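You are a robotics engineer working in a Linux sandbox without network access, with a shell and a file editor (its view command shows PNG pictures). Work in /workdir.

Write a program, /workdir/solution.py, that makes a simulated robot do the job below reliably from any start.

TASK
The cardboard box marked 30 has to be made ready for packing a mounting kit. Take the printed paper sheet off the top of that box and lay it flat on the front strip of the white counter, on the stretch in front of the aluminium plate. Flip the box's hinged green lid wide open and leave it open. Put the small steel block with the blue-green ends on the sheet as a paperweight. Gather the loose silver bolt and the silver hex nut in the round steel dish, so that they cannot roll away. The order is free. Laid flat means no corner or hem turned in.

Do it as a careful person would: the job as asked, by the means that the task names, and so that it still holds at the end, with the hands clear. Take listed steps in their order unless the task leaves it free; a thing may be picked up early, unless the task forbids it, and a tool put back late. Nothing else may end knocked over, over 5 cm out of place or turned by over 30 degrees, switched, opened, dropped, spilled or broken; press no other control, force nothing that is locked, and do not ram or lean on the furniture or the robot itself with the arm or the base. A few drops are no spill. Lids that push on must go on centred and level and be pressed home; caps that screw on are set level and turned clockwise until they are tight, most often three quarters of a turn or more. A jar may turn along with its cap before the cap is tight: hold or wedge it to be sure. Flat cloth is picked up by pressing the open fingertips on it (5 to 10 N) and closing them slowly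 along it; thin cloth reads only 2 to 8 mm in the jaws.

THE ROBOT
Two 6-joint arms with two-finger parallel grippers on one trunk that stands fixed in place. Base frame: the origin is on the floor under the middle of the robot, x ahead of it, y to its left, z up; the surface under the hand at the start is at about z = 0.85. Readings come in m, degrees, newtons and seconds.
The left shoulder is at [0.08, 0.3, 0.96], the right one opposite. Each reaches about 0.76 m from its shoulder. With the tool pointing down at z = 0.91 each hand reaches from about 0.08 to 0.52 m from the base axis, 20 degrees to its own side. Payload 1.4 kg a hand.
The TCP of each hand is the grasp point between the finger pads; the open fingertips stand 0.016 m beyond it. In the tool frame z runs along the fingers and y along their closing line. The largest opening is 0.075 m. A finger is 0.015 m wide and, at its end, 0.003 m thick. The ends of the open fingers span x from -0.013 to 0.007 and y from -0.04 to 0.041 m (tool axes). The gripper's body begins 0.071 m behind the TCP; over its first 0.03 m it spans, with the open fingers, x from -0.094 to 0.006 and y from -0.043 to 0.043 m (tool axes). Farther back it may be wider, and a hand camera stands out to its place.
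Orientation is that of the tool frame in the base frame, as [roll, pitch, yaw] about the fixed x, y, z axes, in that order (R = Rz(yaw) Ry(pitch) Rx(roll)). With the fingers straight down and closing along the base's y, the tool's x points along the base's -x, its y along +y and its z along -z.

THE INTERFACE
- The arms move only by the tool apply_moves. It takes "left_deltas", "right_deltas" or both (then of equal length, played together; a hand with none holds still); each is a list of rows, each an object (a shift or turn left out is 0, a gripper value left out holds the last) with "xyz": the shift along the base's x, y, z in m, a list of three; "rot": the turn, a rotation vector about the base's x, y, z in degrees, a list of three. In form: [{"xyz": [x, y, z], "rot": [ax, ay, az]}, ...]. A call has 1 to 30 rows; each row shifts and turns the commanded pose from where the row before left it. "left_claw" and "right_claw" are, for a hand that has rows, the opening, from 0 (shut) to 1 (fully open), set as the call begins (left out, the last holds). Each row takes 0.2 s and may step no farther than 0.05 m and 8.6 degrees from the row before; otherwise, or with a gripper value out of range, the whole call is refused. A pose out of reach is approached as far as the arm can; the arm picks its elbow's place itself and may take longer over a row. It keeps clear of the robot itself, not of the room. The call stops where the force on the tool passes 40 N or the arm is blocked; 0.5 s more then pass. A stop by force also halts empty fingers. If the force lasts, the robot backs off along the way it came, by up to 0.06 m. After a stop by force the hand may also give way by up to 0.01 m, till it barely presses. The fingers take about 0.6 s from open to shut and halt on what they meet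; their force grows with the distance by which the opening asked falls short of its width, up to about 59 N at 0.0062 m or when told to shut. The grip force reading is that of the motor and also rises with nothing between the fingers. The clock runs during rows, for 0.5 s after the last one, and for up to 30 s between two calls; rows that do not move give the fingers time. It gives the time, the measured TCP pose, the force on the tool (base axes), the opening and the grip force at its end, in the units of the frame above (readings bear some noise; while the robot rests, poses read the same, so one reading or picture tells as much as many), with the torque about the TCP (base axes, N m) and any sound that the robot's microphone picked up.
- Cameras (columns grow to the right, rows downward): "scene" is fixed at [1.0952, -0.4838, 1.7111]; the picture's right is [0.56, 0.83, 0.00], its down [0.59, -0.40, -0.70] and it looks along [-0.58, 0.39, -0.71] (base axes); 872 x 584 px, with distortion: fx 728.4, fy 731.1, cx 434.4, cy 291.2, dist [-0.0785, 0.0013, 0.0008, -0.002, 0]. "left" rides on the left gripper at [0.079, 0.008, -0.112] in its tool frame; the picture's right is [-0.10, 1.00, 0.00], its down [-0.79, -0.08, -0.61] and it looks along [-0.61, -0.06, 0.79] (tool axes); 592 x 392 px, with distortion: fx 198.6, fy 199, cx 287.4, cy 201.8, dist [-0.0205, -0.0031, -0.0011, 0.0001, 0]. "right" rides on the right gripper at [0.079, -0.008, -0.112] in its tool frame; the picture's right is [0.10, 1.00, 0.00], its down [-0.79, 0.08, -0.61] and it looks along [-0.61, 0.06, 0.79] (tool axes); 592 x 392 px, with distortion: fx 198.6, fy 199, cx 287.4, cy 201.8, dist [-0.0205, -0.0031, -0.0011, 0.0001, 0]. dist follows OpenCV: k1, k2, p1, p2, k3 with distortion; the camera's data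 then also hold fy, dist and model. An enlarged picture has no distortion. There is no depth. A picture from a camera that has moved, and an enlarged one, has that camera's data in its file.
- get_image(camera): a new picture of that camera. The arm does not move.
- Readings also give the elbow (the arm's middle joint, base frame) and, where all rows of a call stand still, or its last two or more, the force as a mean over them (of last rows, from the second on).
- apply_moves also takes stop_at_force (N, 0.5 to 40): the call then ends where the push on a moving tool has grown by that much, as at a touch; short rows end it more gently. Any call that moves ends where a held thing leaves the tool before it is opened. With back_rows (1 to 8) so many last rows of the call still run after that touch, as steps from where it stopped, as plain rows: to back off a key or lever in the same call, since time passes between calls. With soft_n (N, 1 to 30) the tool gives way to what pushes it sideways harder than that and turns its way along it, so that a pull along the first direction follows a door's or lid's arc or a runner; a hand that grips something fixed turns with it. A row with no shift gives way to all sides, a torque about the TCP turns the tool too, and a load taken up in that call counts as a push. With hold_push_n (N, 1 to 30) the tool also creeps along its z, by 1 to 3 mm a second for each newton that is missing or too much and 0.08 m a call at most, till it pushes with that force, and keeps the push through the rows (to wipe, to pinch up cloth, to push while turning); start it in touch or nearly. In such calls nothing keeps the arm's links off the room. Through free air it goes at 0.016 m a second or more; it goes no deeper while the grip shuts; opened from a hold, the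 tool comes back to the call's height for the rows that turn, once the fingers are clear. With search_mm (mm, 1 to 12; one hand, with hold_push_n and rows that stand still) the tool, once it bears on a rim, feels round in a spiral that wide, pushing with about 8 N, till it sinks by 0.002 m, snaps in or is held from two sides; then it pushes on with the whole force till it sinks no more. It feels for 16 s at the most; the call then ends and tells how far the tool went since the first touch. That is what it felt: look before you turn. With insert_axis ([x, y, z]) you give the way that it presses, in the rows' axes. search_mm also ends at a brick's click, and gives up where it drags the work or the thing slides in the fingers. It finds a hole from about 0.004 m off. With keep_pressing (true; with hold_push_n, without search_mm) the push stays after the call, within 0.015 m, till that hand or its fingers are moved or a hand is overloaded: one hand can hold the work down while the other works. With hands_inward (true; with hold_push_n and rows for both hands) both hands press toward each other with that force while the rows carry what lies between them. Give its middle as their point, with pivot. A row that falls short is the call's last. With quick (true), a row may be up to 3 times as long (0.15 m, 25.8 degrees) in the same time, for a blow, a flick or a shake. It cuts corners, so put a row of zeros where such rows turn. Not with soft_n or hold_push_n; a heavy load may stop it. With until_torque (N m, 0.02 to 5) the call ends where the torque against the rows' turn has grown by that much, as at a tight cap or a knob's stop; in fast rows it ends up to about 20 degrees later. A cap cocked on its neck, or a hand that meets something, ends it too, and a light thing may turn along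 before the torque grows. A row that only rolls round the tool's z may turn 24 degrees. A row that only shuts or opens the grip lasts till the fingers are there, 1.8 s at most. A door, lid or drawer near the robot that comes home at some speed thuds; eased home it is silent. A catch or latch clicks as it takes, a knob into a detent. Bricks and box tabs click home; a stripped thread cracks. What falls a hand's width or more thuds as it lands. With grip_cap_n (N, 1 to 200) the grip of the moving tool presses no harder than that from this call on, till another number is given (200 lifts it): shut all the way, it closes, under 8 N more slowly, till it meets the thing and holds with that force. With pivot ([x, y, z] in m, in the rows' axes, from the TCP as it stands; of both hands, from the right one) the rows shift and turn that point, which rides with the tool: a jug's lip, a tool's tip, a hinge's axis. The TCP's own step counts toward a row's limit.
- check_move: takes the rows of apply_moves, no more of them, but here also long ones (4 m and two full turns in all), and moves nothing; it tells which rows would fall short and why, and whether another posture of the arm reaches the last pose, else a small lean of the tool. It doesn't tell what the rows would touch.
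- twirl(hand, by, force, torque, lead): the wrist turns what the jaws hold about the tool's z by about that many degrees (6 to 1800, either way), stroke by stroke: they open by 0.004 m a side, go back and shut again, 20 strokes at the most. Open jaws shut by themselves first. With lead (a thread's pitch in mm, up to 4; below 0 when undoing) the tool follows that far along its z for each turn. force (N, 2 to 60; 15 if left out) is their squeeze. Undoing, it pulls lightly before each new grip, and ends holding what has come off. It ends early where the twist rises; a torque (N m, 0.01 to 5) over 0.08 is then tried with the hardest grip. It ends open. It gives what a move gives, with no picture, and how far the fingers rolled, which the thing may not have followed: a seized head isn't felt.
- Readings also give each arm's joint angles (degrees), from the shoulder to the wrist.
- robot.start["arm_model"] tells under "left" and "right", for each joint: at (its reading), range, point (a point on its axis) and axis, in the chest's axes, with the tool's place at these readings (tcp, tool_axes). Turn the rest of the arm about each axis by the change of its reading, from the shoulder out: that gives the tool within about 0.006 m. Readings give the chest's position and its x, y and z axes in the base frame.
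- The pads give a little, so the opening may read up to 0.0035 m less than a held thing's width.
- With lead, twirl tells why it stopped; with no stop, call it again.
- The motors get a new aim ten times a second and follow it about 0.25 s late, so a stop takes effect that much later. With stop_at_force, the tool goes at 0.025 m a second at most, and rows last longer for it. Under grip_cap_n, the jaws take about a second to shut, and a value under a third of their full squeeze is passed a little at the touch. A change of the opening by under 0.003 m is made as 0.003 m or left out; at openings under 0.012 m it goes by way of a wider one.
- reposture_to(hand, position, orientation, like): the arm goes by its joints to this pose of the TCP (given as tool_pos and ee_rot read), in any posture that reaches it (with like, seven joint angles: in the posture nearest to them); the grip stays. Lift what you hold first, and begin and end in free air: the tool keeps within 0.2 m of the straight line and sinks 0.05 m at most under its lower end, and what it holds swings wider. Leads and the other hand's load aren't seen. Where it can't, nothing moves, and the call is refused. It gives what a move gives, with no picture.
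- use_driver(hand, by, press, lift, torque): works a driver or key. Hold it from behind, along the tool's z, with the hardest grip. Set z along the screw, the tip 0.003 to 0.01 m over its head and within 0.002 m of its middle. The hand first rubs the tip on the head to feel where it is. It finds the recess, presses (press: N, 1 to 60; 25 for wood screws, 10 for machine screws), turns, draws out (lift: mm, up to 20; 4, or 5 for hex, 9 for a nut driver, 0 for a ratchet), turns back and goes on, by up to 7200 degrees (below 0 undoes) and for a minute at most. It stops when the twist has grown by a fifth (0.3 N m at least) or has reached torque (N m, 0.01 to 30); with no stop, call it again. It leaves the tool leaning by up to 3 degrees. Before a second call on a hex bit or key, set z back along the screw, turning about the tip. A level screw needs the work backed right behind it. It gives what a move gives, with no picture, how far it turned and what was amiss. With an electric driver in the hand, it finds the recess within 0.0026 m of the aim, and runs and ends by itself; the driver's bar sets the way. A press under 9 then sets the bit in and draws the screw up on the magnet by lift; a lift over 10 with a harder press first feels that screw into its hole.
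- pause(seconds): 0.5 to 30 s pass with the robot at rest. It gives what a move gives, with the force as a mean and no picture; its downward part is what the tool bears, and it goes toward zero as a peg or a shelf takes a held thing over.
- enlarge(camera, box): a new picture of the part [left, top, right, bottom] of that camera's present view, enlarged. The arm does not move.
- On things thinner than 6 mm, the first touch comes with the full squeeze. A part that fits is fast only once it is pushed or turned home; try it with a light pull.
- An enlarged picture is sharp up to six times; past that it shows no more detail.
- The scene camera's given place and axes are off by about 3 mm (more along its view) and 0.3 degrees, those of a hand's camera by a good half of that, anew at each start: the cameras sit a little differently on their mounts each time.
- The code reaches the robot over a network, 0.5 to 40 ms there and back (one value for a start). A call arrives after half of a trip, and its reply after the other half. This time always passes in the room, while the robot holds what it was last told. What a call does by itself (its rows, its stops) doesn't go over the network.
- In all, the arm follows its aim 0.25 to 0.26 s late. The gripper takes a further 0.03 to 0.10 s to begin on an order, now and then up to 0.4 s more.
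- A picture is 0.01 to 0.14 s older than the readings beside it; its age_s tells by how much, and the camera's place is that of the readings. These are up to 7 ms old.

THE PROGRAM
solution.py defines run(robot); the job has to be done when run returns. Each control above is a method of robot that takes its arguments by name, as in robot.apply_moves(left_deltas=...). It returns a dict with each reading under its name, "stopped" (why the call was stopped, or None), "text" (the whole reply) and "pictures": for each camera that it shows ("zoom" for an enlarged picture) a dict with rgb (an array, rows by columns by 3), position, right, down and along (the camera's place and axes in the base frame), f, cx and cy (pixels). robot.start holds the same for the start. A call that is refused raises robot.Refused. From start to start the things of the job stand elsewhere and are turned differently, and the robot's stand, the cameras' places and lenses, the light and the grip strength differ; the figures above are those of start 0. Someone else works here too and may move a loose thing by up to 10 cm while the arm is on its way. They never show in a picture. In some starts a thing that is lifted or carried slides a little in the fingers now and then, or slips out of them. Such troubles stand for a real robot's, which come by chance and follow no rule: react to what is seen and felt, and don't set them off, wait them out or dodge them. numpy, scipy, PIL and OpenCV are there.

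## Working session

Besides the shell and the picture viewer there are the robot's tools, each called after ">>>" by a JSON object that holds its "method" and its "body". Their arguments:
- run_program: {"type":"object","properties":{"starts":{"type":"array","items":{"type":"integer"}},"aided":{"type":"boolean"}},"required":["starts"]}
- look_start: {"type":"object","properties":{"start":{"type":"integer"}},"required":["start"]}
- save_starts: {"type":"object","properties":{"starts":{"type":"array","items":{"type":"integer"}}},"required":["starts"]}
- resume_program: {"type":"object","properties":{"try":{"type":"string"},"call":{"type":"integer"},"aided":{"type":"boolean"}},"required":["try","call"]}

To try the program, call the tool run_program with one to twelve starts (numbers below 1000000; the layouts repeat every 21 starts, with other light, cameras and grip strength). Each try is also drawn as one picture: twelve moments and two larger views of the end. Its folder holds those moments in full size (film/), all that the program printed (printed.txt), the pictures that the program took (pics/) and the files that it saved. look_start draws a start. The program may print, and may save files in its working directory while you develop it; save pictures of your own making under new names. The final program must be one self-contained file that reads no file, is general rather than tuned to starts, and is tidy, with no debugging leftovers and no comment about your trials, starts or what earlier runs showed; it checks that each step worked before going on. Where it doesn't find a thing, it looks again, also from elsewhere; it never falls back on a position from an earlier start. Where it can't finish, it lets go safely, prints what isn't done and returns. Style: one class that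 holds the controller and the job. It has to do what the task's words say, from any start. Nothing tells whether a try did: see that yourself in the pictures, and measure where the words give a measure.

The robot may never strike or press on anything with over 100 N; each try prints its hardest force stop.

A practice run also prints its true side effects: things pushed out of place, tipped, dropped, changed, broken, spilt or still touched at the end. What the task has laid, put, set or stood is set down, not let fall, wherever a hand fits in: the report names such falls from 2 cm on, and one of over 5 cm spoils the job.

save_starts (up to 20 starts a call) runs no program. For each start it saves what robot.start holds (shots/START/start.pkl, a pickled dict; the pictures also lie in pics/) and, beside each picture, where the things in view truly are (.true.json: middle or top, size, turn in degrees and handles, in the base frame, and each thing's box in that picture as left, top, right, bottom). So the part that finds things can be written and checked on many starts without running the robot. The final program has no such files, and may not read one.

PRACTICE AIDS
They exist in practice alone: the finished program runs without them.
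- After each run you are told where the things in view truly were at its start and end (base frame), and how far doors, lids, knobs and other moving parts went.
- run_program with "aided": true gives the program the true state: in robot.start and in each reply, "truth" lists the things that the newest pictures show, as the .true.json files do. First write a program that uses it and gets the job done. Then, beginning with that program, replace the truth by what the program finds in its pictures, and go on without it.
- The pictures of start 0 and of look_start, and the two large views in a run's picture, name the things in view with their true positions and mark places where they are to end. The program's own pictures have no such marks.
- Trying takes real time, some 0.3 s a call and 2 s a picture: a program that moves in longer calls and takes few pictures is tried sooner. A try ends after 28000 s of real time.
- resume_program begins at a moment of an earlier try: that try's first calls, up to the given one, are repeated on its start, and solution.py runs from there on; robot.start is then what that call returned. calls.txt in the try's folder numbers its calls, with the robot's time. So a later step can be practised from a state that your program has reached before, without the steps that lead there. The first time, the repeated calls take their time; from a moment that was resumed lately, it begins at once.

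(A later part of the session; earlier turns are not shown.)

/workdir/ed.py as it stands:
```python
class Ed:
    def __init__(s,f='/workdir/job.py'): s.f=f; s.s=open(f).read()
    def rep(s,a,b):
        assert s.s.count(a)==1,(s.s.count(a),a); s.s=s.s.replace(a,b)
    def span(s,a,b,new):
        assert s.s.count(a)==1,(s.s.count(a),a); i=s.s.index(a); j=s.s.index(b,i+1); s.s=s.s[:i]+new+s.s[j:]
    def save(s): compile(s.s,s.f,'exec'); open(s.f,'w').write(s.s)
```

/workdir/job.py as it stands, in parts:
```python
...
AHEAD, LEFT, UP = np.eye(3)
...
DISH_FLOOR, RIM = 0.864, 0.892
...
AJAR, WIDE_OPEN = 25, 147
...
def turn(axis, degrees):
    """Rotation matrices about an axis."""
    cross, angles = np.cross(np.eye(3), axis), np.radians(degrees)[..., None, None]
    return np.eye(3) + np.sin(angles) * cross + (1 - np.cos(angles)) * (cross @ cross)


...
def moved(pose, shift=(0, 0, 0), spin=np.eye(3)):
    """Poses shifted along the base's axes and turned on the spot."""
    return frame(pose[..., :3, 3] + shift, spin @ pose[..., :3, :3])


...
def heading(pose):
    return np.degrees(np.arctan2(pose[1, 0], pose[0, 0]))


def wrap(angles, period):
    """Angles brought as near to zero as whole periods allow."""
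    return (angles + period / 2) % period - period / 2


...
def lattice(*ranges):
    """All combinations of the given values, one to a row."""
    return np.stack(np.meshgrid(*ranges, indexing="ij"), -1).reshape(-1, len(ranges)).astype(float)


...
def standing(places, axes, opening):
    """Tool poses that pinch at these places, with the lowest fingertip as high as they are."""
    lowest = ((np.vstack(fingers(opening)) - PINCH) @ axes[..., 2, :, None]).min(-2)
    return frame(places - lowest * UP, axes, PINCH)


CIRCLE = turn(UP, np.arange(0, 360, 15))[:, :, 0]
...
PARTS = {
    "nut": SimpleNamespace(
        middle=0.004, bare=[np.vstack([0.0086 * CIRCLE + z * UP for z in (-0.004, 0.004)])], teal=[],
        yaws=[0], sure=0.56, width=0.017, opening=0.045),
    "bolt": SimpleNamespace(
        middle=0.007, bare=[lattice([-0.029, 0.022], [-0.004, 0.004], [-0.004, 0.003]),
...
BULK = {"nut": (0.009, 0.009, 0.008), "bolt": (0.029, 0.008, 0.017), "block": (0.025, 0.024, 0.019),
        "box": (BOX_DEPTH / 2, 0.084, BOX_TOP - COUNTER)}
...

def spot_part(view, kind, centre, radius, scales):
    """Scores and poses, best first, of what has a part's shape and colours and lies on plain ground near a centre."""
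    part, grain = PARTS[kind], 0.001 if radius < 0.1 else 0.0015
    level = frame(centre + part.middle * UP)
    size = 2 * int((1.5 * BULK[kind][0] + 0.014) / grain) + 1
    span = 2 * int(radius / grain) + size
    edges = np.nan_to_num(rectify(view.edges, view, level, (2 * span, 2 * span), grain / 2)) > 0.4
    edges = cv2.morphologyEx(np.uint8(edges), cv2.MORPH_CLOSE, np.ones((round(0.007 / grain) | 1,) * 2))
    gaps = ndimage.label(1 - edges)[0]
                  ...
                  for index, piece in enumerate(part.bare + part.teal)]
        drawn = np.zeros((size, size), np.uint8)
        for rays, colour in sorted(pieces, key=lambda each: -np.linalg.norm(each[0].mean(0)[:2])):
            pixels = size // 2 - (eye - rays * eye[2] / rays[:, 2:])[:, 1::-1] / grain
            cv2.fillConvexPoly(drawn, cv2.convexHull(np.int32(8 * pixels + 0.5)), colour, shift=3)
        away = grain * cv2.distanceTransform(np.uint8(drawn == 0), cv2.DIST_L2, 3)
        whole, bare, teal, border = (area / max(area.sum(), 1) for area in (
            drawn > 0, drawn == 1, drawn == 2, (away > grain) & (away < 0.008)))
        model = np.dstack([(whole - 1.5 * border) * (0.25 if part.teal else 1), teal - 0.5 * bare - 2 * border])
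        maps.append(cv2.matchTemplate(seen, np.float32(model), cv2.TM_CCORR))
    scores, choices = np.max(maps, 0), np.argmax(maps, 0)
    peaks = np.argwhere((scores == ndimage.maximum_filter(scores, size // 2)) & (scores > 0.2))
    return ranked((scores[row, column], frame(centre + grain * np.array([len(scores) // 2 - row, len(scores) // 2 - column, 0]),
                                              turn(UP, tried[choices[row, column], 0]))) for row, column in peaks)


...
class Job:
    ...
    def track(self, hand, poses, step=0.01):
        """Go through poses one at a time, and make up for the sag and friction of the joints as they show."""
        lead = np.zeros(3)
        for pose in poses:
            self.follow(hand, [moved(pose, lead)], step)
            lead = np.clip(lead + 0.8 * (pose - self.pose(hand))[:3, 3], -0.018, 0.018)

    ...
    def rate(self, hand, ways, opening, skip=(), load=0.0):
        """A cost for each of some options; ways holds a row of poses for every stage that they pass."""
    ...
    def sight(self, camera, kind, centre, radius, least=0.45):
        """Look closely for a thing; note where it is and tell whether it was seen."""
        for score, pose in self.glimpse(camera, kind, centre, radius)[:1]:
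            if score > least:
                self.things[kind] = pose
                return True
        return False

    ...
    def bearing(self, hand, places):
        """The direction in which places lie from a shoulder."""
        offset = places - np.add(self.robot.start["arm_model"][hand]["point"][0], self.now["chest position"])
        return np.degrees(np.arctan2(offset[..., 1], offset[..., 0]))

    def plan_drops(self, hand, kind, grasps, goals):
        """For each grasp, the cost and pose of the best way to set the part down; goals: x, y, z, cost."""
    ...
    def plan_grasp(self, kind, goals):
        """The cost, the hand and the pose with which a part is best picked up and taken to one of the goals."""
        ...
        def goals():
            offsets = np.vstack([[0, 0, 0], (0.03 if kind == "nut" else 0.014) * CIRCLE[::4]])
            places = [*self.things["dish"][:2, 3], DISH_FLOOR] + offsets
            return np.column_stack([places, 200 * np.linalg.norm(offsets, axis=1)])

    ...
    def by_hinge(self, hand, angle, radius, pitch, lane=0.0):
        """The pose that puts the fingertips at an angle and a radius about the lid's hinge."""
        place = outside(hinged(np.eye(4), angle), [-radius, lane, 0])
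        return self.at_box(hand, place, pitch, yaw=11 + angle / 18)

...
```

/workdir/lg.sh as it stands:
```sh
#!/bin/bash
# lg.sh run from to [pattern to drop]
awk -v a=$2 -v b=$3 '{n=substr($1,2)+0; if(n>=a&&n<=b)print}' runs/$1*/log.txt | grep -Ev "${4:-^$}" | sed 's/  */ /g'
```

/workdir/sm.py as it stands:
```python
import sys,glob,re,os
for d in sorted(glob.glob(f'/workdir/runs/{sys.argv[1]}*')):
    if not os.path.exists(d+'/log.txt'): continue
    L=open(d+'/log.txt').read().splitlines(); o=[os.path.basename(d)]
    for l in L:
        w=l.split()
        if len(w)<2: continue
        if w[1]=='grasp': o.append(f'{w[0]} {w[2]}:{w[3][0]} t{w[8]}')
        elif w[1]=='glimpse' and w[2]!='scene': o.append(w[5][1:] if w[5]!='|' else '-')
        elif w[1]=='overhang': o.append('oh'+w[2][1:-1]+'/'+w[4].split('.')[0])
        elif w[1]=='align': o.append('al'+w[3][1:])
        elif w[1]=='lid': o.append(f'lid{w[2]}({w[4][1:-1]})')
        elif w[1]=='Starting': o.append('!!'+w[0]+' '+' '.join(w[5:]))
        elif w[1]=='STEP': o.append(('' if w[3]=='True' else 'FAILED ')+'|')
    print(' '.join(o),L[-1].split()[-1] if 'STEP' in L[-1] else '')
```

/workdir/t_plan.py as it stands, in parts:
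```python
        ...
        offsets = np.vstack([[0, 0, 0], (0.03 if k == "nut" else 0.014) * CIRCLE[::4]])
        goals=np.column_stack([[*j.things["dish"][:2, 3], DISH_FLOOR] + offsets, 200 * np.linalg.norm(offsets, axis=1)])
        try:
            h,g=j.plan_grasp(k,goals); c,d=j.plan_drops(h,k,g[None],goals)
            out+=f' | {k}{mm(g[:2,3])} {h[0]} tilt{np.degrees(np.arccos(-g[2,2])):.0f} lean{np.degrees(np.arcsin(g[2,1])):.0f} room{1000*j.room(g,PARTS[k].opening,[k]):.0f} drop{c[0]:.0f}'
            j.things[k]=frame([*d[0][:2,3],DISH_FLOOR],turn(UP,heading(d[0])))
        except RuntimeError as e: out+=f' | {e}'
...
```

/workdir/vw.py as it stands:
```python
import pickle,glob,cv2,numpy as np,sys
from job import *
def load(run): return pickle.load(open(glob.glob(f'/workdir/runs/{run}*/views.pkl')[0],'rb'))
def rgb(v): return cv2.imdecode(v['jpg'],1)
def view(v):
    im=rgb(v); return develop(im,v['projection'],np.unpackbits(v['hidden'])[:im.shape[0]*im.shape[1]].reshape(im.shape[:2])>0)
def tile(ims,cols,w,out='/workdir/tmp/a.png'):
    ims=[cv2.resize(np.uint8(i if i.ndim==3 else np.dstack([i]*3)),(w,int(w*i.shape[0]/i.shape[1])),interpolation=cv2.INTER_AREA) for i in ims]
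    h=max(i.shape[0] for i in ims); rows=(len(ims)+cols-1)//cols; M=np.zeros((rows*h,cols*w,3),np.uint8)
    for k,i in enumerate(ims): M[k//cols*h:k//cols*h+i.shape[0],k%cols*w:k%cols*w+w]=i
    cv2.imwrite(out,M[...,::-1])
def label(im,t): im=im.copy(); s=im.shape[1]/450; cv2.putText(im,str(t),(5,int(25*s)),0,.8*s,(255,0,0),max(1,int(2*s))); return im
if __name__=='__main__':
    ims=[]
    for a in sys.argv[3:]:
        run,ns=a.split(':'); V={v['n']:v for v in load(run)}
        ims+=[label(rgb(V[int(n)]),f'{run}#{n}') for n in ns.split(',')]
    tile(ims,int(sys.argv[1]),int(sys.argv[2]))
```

```bash
cd /workdir; python3 sm.py 035; ./lg.sh 035_start36 180 225 'touch|withdraw' | cut -c1-130;  ./lg.sh 035_start30 180 235 'touch|withdraw' | grep -E 'block|grasp' | cut -c1-130
```

```text
035_start24 #16 bolt:r t10 .84 .80 .58 .86 | #53 nut:r t35 .74 .87 .62 .52 .74 | al.79 oh-3/-1 oh16/-2 oh35/-2 al.63 | al.78 lid0(-0.0) al.77 al.74 lid48(46.7) al.73 lid165(165.0) | #192 block:l t10 .89 .84 | | | | | | 
035_start25 #14 bolt:r t35 .61 .59 .46 .49 .51 .75 | #66 nut:l t10 .94 .85 .95 .50 .67 | al.80 oh-2/-1 oh20/-1 oh34/-1 al.58 | al.79 lid0(0.0) al.78 al.74 lid48(44.3) al.74 lid165(159.8) | #195 block:l t30 .66 .59 | | | | | | 
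035_start28 #16 bolt:r t15 .90 .87 .84 .62 .64 | #58 nut:r t25 .86 .84 .96 .94 .52 .91 | al.81 oh-2/0 oh18/0 oh36/0 al.66 | al.81 lid0(0.0) al.77 al.77 lid48(44.7) al.77 lid159(150.1) | #192 block:l t0 .84 .82 .82 | | | | | | 
035_start30 #16 bolt:r t0 .85 .81 .59 .89 | #52 nut:r t10 .92 .85 .93 .52 .92 | al.81 oh-2/2 oh20/2 oh39/5 al.55 | al.80 lid0(-0.0) al.73 al.72 lid48(44.5) al.68 lid165(165.0) | #184 block:l t40 .53 .55 !!#189 the block has been moved. #198 block:l t40 .57 .58 !!#203 the block has been moved. #212 block:l t40 .54 .61 !!#217 the block has been moved. #226 block:l t40 .58 .56 .68 .71 | | | | | | 
035_start32 #16 bolt:r t10 .90 .87 .63 .88 | #56 nut:r t15 .88 .97 .97 .52 .87 | al.79 oh-2/0 oh23/0 oh36/0 al.56 | al.77 lid0(-0.0) al.76 al.74 lid48(46.2) al.76 lid153(141.3) | #190 block:l t5 .68 .71 | | | | | | 
035_start36 #16 bolt:r t0 .90 .88 .64 .88 | #53 nut:r t25 .98 .95 .96 .58 .54 | al.78 oh-2/-0 oh22/-0 oh30/-0 al.58 | al.81 lid0(-0.0) al.79 al.77 lid48(46.0) al.76 lid165(162.2) | #188 block:l t0 .85 .80 !!#206 the place for the block is out of reach. #222 block:l t0 .83 .78 !!#240 the place for the block is out of reach. #257 block:l t0 .83 .79 !!#275 the place for the block is out of reach. #292 block:l t0 .81 .78 !!#310 the place for the block is out of reach. FAILED | | | | | #332 block:l t15 .69 .63 !!#350 the place for the block is out of reach. #367 block:l t0 .79 .73 !!#383 the place for the block is out of reach. FAILED | | | | | FAILED | 
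#180 sweep_lid l aim [617 68 980] at 617.2 67.0 974.4 rot [-0.1 0.1 0.3] op 0.0 F [ 8 -4 -2]
#181 see_lid l aim [560 47 972] at 559.3 46.8 967.5 rot [0. 0.5 0.6] op 0.0 F [ 3 -2 -3]
#182 align left 0.76 dz [14] [ 0.3 -2.1 -0. ] box [669 45] 0.7 | true ('[655 44]', 2.0) 157.6
#183 lid 165 true (162.2, '[711 45 918]')
#186 travel l aim [270 360 1030] at 270.7 361.0 1030.0 rot [-0.1 0. 0.1] op 0.0 F [2 0 2]
#186 STEP open_lid True t=239 real=494
#187 glimpse scene sheet 0.11 0.89 [428 6 851] 3; 0.42 [473 -34 918] 4 | true ('[429 9 850]', None)
#188 glimpse scene block 0.03 0.74 [499 346 850] 76 | true ('[502 347 859]', 76.0)
#188 grasp block left [499 346 866] tilt 0 lean 0 yaw 76 cost 5
#190 travel l aim [499 346 936] at 493.6 345.9 937.7 rot [ 0.6 -0.1 1. ] op 74.3 F [-5 0 -1]
#191 straddle l aim [499 346 905] at 495.7 345.5 909.8 rot [ 0.5 -0.3 0.9] op 74.3 F [1 0 1]
#192 glimpse left block 0.04 0.85 [502 345 850] 80; 0.26 [492 306 850] 76; 0.23 [510 386 850] 80 | true ('[502 347 859]', 76.0)
#193 straddle l aim [502 345 874] at 498.9 344.7 879.2 rot [ 0.6 -0.3 0.3] op 74.3 F [-1 0 2]
#200 glimpse left block 0.03 0.80 [505 345 850] 80 | true ('[502 347 859]', 76.0)
#201 pick l aim [502 345 853] at 495.5 345.2 865.1 rot [1.1 0.7 0.2] op 57.5 F [ 3 -1 6]
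#202 pick l aim [496 345 870] at 494.8 345.3 865.7 rot [ 0.2 -0. 0.2] op 57.4 F [5 1 0]
#203 pick l aim [496 345 874] at 492.7 345.3 865.8 rot [0.2 0.6 0.1] op 57.4 F [ 1 0 -2]
#204 pick l aim [498 345 878] at 492.5 345.3 870.4 rot [0.3 0.9 0.2] op 57.4 F [-1 0 -1]
#205 grip l aim [498 345 878] at 493.4 344.8 873.2 rot [0.3 0.9 0.1] op 46.2 F [0 0 0]
#206 pick l aim [498 345 918] at 490.5 344.8 904.3 rot [0.3 2.2 0.1] op 46.2 F [ 1 0 -3]
#206 Starting a step afresh: the place for the block is out of reach.
#207 travel l aim [498 345 897] at 493.1 343.8 892.6 rot [0.3 1.2 0. ] op 46.2 F [3 1 0]
#216 grip l aim [498 345 865] at 495.2 344.4 870.2 rot [ 0.3 -0.1 0.2] op 61.2 F [1 0 3]
#220 travel l aim [270 360 1030] at 266.7 359.6 1029.0 rot [-0.3 0.8 -0.3] op 61.2 F [ 2 -1 2]
#221 glimpse scene sheet 0.11 0.89 [428 6 851] 3; 0.42 [473 -34 918] 4 | true ('[429 9 850]', None)
#222 glimpse scene block 0.03 0.74 [490 345 850] 80 | true ('[493 346 859]', 79.0)
#222 grasp block left [490 345 866] tilt 0 lean 0 yaw 80 cost 8
#224 travel l aim [490 345 936] at 487.9 344.3 937.4 rot [-0.6 -0. 1.3] op 75.0 F [-5 0 -1]
#225 straddle l aim [490 345 905] at 489.4 344.4 909.6 rot [-0.5 -0.2 1.2] op 75.0 F [-5 0 0]
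#184 glimpse scene block 0.03 0.78 [377 205 850] 156 | true ('[376 193 859]', -26.0)
#184 grasp block left [370 208 865] tilt 40 lean 0 yaw 156 cost 40
#187 glimpse left block 0.04 0.53 [408 169 850] 148 | true ('[376 193 859]', -26.0)
#189 glimpse left block 0.04 0.55 [434 174 850] 172; 0.51 [390 180 850] 152 | true ('[376 193 859]', -26.0)
#189 Starting a step afresh: the block has been moved.
#194 glimpse scene block 0.03 | true ('[376 193 859]', -26.0)
#195 glimpse scene block 0.19 0.20 [473 -83 850] 92 | true ('[376 193 859]', -26.0)
#196 glimpse scene block 0.19 | true ('[376 193 859]', -26.0)
#197 glimpse scene block 0.19 0.65 [376 204 850] 156 | true ('[376 193 859]', -26.0)
#198 glimpse scene block 0.015 0.79 [377 205 850] 156 | true ('[376 193 859]', -26.0)
#198 grasp block left [370 208 865] tilt 40 lean 0 yaw 156 cost 40
#201 glimpse left block 0.04 0.57 [397 175 850] 148 | true ('[376 193 859]', -26.0)
#203 glimpse left block 0.04 0.58 [427 171 850] 152; 0.55 [391 179 850] 148 | true ('[376 193 859]', -26.0)
#203 Starting a step afresh: the block has been moved.
#208 glimpse scene block 0.03 | true ('[376 193 859]', -26.0)
#209 glimpse scene block 0.19 0.22 [475 -83 850] 92 | true ('[376 193 859]', -26.0)
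#210 glimpse scene block 0.19 | true ('[376 193 859]', -26.0)
#211 glimpse scene block 0.19 0.66 [376 204 850] 156 | true ('[376 193 859]', -26.0)
#212 glimpse scene block 0.015 0.78 [377 205 850] 156 | true ('[376 193 859]', -26.0)
#212 grasp block left [370 208 865] tilt 40 lean 0 yaw 156 cost 40
#215 glimpse left block 0.04 0.54 [397 175 850] 148 | true ('[376 193 859]', -26.0)
#217 glimpse left block 0.04 0.61 [428 170 850] 152; 0.53 [391 179 850] 148 | true ('[376 193 859]', -26.0)
#217 Starting a step afresh: the block has been moved.
#222 glimpse scene block 0.03 | true ('[376 193 859]', -26.0)
#223 glimpse scene block 0.19 0.21 [475 -83 850] 84 | true ('[376 193 859]', -26.0)
#224 glimpse scene block 0.19 | true ('[376 193 859]', -26.0)
#225 glimpse scene block 0.19 0.66 [376 204 850] 156 | true ('[376 193 859]', -26.0)
#226 glimpse scene block 0.015 0.78 [377 205 850] 156 | true ('[376 193 859]', -26.0)
#226 grasp block left [370 208 865] tilt 40 lean 0 yaw 156 cost 40
#229 glimpse left block 0.04 0.58 [396 176 850] 148 | true ('[376 193 859]', -26.0)
#231 glimpse left block 0.04 0.56 [392 180 850] 148; 0.53 [427 171 850] 152 | true ('[376 193 859]', -26.0)
```

```bash
cd /workdir; ./lg.sh 035_start24 70 100 'touch|withdraw' | cut -c1-130 | head -22; python3 vw.py 3 420 035_start30:187,189,231 035_start25:17,26,35 2>&1 | tail -1; grep "glimpse right bolt" runs/035_start25/log.txt | cut -c1-140
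```

```text
#75 glimpse right nut 0.03 0.62 [541 25 850] 0 | true ('[536 37 854]', 74.0)
#76 pick r aim [533 19 847] at 532.0 25.3 865.6 rot [ 1.5 -0.3 -0.3] op 27.4 F [-1 0 6]
#77 grip r aim [533 19 847] at 532.9 26.4 865.5 rot [ 1.6 -0.6 -0.1] op 15.1 F [-3 -2 3]
#78 pick r aim [533 19 887] at 528.5 21.4 879.1 rot [-0.1 1.5 -0.1] op 15.1 F [-4 -2 -2]
#79 travel r aim [381 -214 946] at 380.1 -211.9 943.5 rot [0.1 0.5 0. ] op 15.1 F [0 1 0]
#80 glimpse right dish 0.13 0.52 [363 -203 881] 0 | true ('[355 -207 871]', -71.0)
#81 set_down r aim [386 -204 947] at 384.7 -203.9 947.3 rot [ 0.2 0.4 -0.2] op 15.1 F [-1 -2 1]
#82 set_down r aim [387 -204 920] at 387.0 -203.4 922.7 rot [ 0.3 0.3 -0.3] op 15.1 F [0 0 3]
#83 set_down r aim [387 -205 893] at 386.0 -203.4 894.9 rot [ 0.3 0.3 -0.2] op 15.1 F [ 0 -1 2]
#88 grip r aim [387 -205 877] at 395.2 -202.3 887.1 rot [ 0.8 -2. -0.6] op 26.9 F [-1 0 6]
#89 set_down r aim [387 -205 927] at 384.8 -205.8 920.3 rot [-0.1 1.1 -0.5] op 27.2 F [ 0 0 -3]
#90 glimpse right nut 0.04 0.74 [413 -199 864] 0; 0.40 [367 -180 864] 0; 0.22 [391 -232 864] 0 | true ('[401 -194 868]', 73.0)
#93 travel r aim [270 -360 1030] at 269.4 -360.0 1025.1 rot [ 0.3 0.5 -1.1] op 27.2 F [ 1 2 -2]
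#94 glimpse scene dish 0.11 0.61 [357 -212 892] 0 | true ('[355 -207 871]', -71.0)
#94 STEP nut True t=113 real=203
#95 glimpse scene sheet 0.11 0.87 [646 43 918] 0; 0.41 [615 40 851] -1 | true ('[645 45 918]', None)
#96 glimpse scene block 0.19 0.59 [378 213 850] 136 | true ('[378 216 859]', -42.0)
#97 glimpse scene block 0.19 | true ('[378 216 859]', -42.0)
#98 glimpse scene block 0.19 0.42 [378 214 850] 136 | true ('[378 216 859]', -42.0)
#99 glimpse scene block 0.015 0.74 [378 213 850] 136 | true ('[378 216 859]', -42.0)
#100 glimpse scene block 0.015 0.62 [378 213 850] 136 | true ('[378 216 859]', -42.0)
KeyError: 26
#17 glimpse right bolt 0.04 0.61 [571 -72 850] -160; 0.61 [613 -58 850] -80 | true ('[582 -58 859]', 21.0)
#28 glimpse right bolt 0.03 0.59 [585 -67 850] -160; 0.54 [542 -90 850] 35 | true ('[582 -58 859]', 21.0)
#37 glimpse right bolt 0.03 0.46 [600 -63 850] -170 | true ('[582 -58 859]', 21.0)
#56 glimpse right bolt 0.04 0.75 [417 -64 864] -140 | true ('[411 -58 873]', 42.0)
```

```bash
cd /workdir; python3 vw.py 3 420 035_start30:187,189,231 035_start25:17,28,37
```

```text
(no output)
```

View /workdir/tmp/a.png

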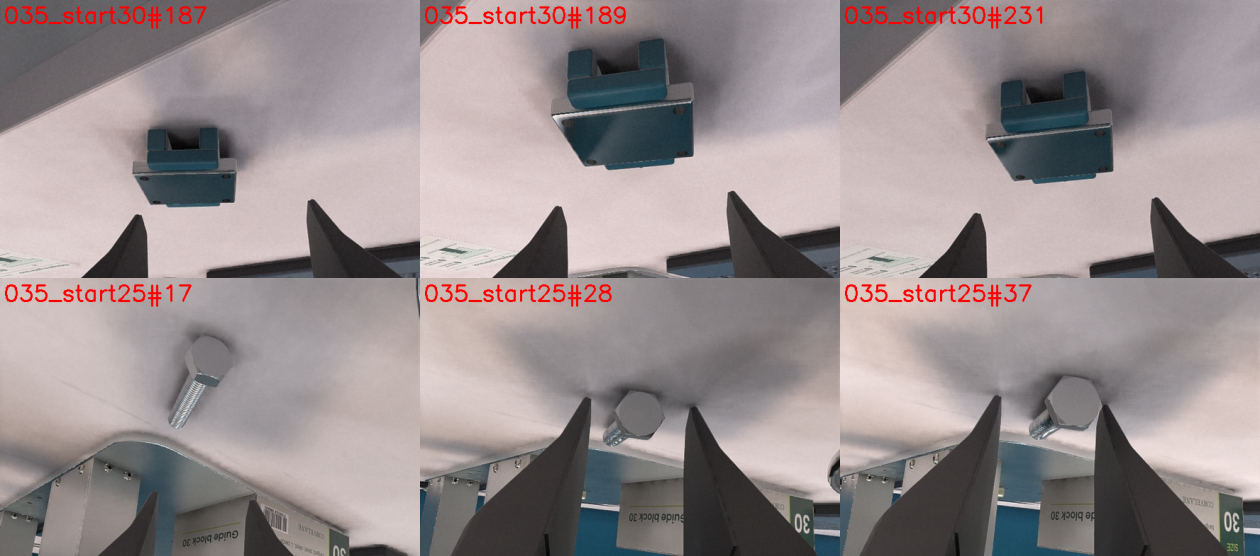

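```bash
cd /workdir; cat > t_block.py <<'E'
import sys,glob,pickle,numpy as np,job,vw,inspect
from job import *
src=inspect.getsource(job.spot_part)
old='model = np.dstack([(whole - 1.5 * border) * (0.25 if part.teal else 1), teal - 0.5 * bare - 2 * border])'
V=[]
for d in sorted(glob.glob('runs/0[23]*/views.pkl')):
    if d[5:8]<'023': continue
    vs=[v for v in pickle.load(open(d,'rb')) if v.get('kind')=='block' and v['truth']['block']]
    hs=[v for v in vs if v['camera']!='scene' and v['search']<.1]; ss=[v for v in vs if v['camera']=='scene' and v['search']<.1]
    for v in hs[:4]+ss[:1]+ss[-1:]: v['run']=d[5:-10]; V.append(v)
V=[(v,vw.view(v)) for v in V]; print(len(V))
for new in sys.argv[1:]:
    ns={}; exec(src.replace(old,'model = np.dstack(['+new+'])'),job.__dict__,ns); R={'hand':[],'scene':[]}
    for v,w in V:
        hand=v['camera']!='scene'
        out=ns['spot_part'](w,'block',v['centre'],v['search'],[0.86,0.93,1,1.08,1.16] if hand else [1]); t=np.array(v['truth']['block']['centre'][:2]); ty=v['truth']['block']['yaw']
        good=[s for s,p in out if np.linalg.norm(p[:2,3]-t)<.034 and abs(wrap(heading(p)-ty,90))<12]; bad=[s for s,p in out if not(np.linalg.norm(p[:2,3]-t)<.034 and abs(wrap(heading(p)-ty,90))<12)]
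        R['hand' if hand else 'scene'].append((max(good,default=0),max(bad,default=0),v['run'],v['n']))
    print(new)
    for k,r in R.items():
        a=np.array([x[:2] for x in r]); print(' ',k,'true',np.percentile(a[:,0],[0,10,50]).round(2),'false',np.percentile(a[:,1],[50,90,100]).round(2),'worst',[(x[2][:3]+x[2][9:],x[3],round(float(x[0]),2),round(float(x[1]),2)) for x in sorted(r,key=lambda x:x[0]-x[1])[:5]])
E
time python3 t_block.py "(whole-1.5*border)*.25, teal-.5*bare-2*border" "(whole-1.5*border)*.45, .7*teal-.1*bare-2*border" "(whole-2*border)*.5, .6*teal-3*border"
```

```text
80
(whole-1.5*border)*.25, teal-.5*bare-2*border
  hand true [0.   0.55 0.79] false [0.   0.55 0.7 ] worst [('0318', 225, 0.0, 0.6), ('03525', 206, 0.0, 0.59), ('03530', 187, 0.0, 0.53), ('0318', 216, 0.61, 0.7), ('03530', 189, 0.51, 0.55)]
  scene true [0.   0.59 0.74] false [0.   0.02 0.37] worst [('0318', 273, 0.0, 0.37), ('03114', 221, 0.59, 0.25), ('03112', 295, 0.67, 0.24), ('0245', 257, 0.55, 0.0), ('03528', 234, 0.55, 0.0)]
(whole-1.5*border)*.45, .7*teal-.1*bare-2*border
  hand true [0.   0.66 0.8 ] false [0.   0.   0.48] worst [('0318', 225, 0.0, 0.47), ('0318', 216, 0.68, 0.48), ('03530', 187, 0.59, 0.0), ('02410', 189, 0.61, 0.0), ('03530', 201, 0.61, 0.0)]
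  scene true [0.   0.43 0.76] false [0. 0. 0.] worst [('0318', 273, 0.0, 0.0), ('02910', 405, 0.35, 0.0), ('0245', 257, 0.39, 0.0), ('03114', 221, 0.4, 0.0), ('03528', 234, 0.43, 0.0)]
(whole-2*border)*.5, .6*teal-3*border
  hand true [0.   0.66 0.78] false [0.   0.   0.49] worst [('03530', 187, 0.0, 0.49), ('0318', 225, 0.0, 0.39), ('03530', 201, 0.53, 0.0), ('02410', 189, 0.61, 0.0), ('03112', 267, 0.66, 0.0)]
  scene true [0.   0.22 0.73] false [0. 0. 0.] worst [('0245', 257, 0.0, 0.0), ('02910', 405, 0.0, 0.0), ('03114', 221, 0.0, 0.0), ('0318', 273, 0.0, 0.0), ('02916', 360, 0.24, 0.0)]
real	1m46.512s
user	1m41.014s
sys	0m2.067s
```

```bash
cd /workdir; time python3 t_block.py "whole*.4-.35*border, .7*teal-.1*bare-2*border" "whole*.3-.3*border, .8*teal-.1*bare-2.5*border"
```

```text
80
whole*.4-.35*border, .7*teal-.1*bare-2*border
  hand true [0.   0.68 0.79] false [0.   0.02 0.5 ] worst [('0318', 225, 0.0, 0.5), ('02910', 369, 0.82, 0.23), ('02410', 189, 0.59, 0.0), ('0236', 199, 0.81, 0.22), ('0236', 192, 0.82, 0.22)]
  scene true [0.   0.57 0.73] false [0.   0.   0.29] worst [('0318', 273, 0.0, 0.22), ('03114', 221, 0.57, 0.29), ('03112', 295, 0.63, 0.25), ('02910', 405, 0.55, 0.0), ('0245', 257, 0.55, 0.0)]
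whole*.3-.3*border, .8*teal-.1*bare-2.5*border
  hand true [0.   0.64 0.76] false [0.   0.23 0.56] worst [('0318', 225, 0.0, 0.52), ('03530', 203, 0.65, 0.56), ('02910', 369, 0.79, 0.26), ('02410', 189, 0.55, 0.0), ('0236', 199, 0.78, 0.23)]
  scene true [0.   0.56 0.69] false [0.   0.   0.27] worst [('0318', 273, 0.0, 0.0), ('03114', 221, 0.57, 0.27), ('03112', 295, 0.62, 0.24), ('0245', 257, 0.54, 0.0), ('03528', 234, 0.54, 0.0)]
real	1m12.220s
user	1m9.178s
sys	0m1.571s
```

```bash
cd /workdir; PYTHONPATH=. python3 - <<'E'
from ed import Ed
e=Ed()
e.rep('''        model = np.dstack([(whole - 1.5 * border) * (0.25 if part.teal else 1), teal - 0.5 * bare - 2 * border])
''','''        outline = 0.4 * whole - 0.35 * border if part.teal else whole - 1.5 * border
        model = np.dstack([outline, 0.7 * teal - 0.1 * bare - 2 * border])
''')
e.rep('AJAR, WIDE_OPEN = 25, 147','AJAR, WIDE_OPEN = 25, 153')
e.span('    def plan_drops(self','    def plan_grasp(','''    def plan_drops(self, hand, kind, grasps, goals, tilts=(0,)):
        """For each grasp, the cost and pose of the best way to set the part down; goals: x, y, z, cost."""
        index, goal, twist, tilt = lattice(range(len(grasps)), range(len(goals)), (0, -25, 25), tilts).astype(int).T
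        places = goals[goal, :3]
        swing = (turn(UP, self.bearing(hand, places) + twist) @ turn(-LEFT, tilt)
                 @ turn(UP, -self.bearing(hand, grasps[index, :3, 3])))
        drops = standing(places, swing @ grasps[index, :3, :3], PARTS[kind].width)
        costs = self.rate(hand, [drops, moved(drops, 0.07 * UP)], PARTS[kind].width + 0.012, [kind], BULK[kind][0])
        costs = (costs + goals[goal, 3] + 0.1 * np.abs(twist) + 4 * tilt).reshape(len(grasps), -1)
        return costs.min(1), drops.reshape(len(grasps), -1, 4, 4)[range(len(grasps)), costs.argmin(1)]

''')
e.rep('''self.plan_drops(hand, self.held[hand], self.aim[hand][None], goals)''','''self.plan_drops(hand, self.held[hand], self.aim[hand][None], goals, (0, 5, 10, 15))''')
e.rep('''            offsets = np.vstack([[0, 0, 0], (0.03 if kind == "nut" else 0.014) * CIRCLE[::4]])
            places = [*self.things["dish"][:2, 3], DISH_FLOOR] + offsets
            return np.column_stack([places, 200 * np.linalg.norm(offsets, axis=1)])
''','''            offsets = np.vstack([[0, 0, 0], 0.016 * CIRCLE[::3], *[0.027 * CIRCLE[::3]] * (kind == "nut")])
            places = [*self.things["dish"][:2, 3], DISH_FLOOR] + offsets
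            return np.column_stack([places, 600 * np.linalg.norm(offsets, axis=1)])
''')
e.rep('''            before = self.things["dish"]
            if not self.sight(hand, "dish"''','''            before = self.things["dish"]
            if kind == "bolt":
                # To one side, which leaves the nut room near the middle.
                sides = moved(drop, np.outer([-0.012, 0.012], turn(UP, heading(drop))[:, 1]))
                drop = min(sides, key=partial(apart, before))
            if not self.sight(hand, "dish"''')
e.rep('''                (122, 0.039, 78), (138, 0.033, 74), (154, 0.029, 70))], 0.008)
''','''                (122, 0.039, 78), (138, 0.033, 74))], 0.008)
            self.track(hand, [self.by_hinge(hand, *stage, 0.035) for stage in ((147, 0.031, 71), (154, 0.03, 68))])
''')
e.save()
E
sed -i 's/h,g=j.plan_grasp/cc,h,g=j.plan_grasp/' t_plan.py; sed -i 's/offsets = np.vstack.*/offsets = np.vstack([[0, 0, 0], 0.016 * CIRCLE[::3], *[0.027 * CIRCLE[::3]] * (k == "nut")])/; s/200 \* np.linalg/600 * np.linalg/; s/drop{c\[0\]:.0f}/c{cc:.0f} off{1000*apart(d[0],j.things["dish"]):.0f}/' t_plan.py; sed -i 's/j.things\[k\]=frame(\[\*d\[0\]\[:2,3\],DISH_FLOOR\]/j.things[k]=frame([*(outside(d[0],PINCH)+.012*turn(UP,heading(d[0]))[:,1])[:2],DISH_FLOOR]/' t_plan.py; python3 t_plan.py 2>&1 | cut -c1-260
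```

```text
0 box[645 45] dish[351 -146] | bolt[519 -233] r tilt15 lean0 room68 c17 off3 | nut[504 26] l tilt25 lean0 room66 c49 off32 | lay l 2 [-220 -10] yaw10 p63 jut[-38 -19] | block[428 288] l tilt0 2.4s
3 box[645 45] dish[355 -207] | bolt[519 -194] r tilt10 lean-10 room82 c16 off2 | nut[530 34] r tilt35 lean0 room42 c79 off23 | lay l 1 [-220 -30] yaw10 p63 jut[-38 -39] | block[376 217] l tilt10 2.0s
4 box[695 145] dish[411 -57] | bolt[576 -60] r tilt35 lean0 room42 c35 off7 | nut[434 109] r tilt30 lean0 room54 c69 off24 | lay l 1 [-220 -20] yaw10 p63 jut[-38 -29] | block[555 420] l tilt30 2.2s
5 box[695 195] dish[409 -150] | bolt[545 -59] r tilt30 lean0 room54 c39 off6 | nut[412 98] r tilt25 lean0 room66 c54 off26 | lay l 1 [-220 -30] yaw10 p63 jut[-38 -39] | block[385 465] l tilt5 2.8s
6 box[645 45] dish[337 -105] | bolt[511 -278] r tilt10 lean0 room81 c11 off2 | nut[535 -147] r tilt20 lean0 room35 c55 off26 | lay l 16 [-200 10] yaw-4 p63 jut[-26 -4] | block[467 219] l tilt0 2.2s
7 box[645 45] dish[352 -192] | bolt[504 -150] r tilt15 lean0 room46 c15 off3 | nut[528 -86] r tilt25 lean0 room24 c54 off25 | lay l 1 [-220 -30] yaw10 p63 jut[-38 -39] | block[402 396] l tilt0 2.3s
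8 box[695 -105] dish[420 -460] | bolt[579 -436] r tilt35 lean0 room42 c37 off7 | nut[493 -177] r tilt5 lean0 room87 c27 off28 | lay r 1 [-220 -30] yaw10 p63 jut[-38 -39] | block[513 135] l tilt40 2.2s
9 box[695 -105] dish[463 -477] | bolt[471 -293] r tilt10 lean0 room86 c13 off2 | nut[512 -233] r tilt10 lean0 room86 c32 off25 | lay r 1 [-220 -30] yaw10 p63 jut[-38 -39] | block[369 196] l tilt40 2.2s
10 box[695 145] dish[407 -50] | bolt[584 -54] r tilt31 lean30 room39 c50 off6 | nut[493 127] l tilt20 lean0 room77 c42 off27 | lay l 2 [-220 -10] yaw10 p63 jut[-38 -19] | block[526 505] l tilt25 2.1s
11 box[695 145] dish[445 -226] | bolt[500 -63] r tilt10 lean10 room34 c17 off2 | nut[428 31] r tilt20 lean0 room77 c36 off12 | lay l 1 [-220 -30] yaw10 p63 jut[-38 -39] | block[479 453] l tilt10 3.0s
12 box[695 95] dish[419 -280] | bolt[441 -115] r tilt5 lean0 room65 c6 off1 | nut[502 55] r tilt35 lean0 room42 c75 off26 | lay l 1 [-220 -30] yaw10 p63 jut[-38 -39] | block[567 363] l tilt25 2.4s
14 box[645 45] dish[467 -303] | bolt[481 -163] r tilt5 lean0 room59 c8 off1 | nut[448 -91] r tilt5 lean0 room87 c25 off28 | lay l 1 [-220 -30] yaw10 p63 jut[-38 -39] | block[490 172] l tilt0 2.5s
15 box[645 45] dish[383 -310] | bolt[421 -118] r tilt0 lean0 room87 c0 off0 | nut[489 6] r tilt25 lean0 room66 c51 off27 | lay l 1 [-220 -30] yaw10 p63 jut[-38 -39] | block[502 347] l tilt0 2.6s
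16 box[695 95] dish[458 -279] | bolt[567 -20] r tilt30 lean30 room65 c50 off10 | nut[458 53] r tilt25 lean0 room66 c57 off32 | lay l 1 [-220 -30] yaw10 p63 jut[-38 -39] | block[402 207] l tilt15 2.7s
18 box[695 95] dish[425 -202] | bolt[571 -225] r tilt25 lean0 room66 c25 off5 | nut[506 -35] r tilt25 lean0 room66 c56 off32 | lay l 1 [-220 -30] yaw10 p63 jut[-38 -39] | block[401 213] l tilt15 2.1s
19 box[645 45] dish[453 -151] | bolt[491 -274] r tilt5 lean0 room75 c7 off1 | nut[447 -33] r tilt10 lean0 room71 c36 off25 | lay l 1 [-220 -20] yaw10 p63 jut[-38 -29] | block[419 254] l tilt0 2.5s
```

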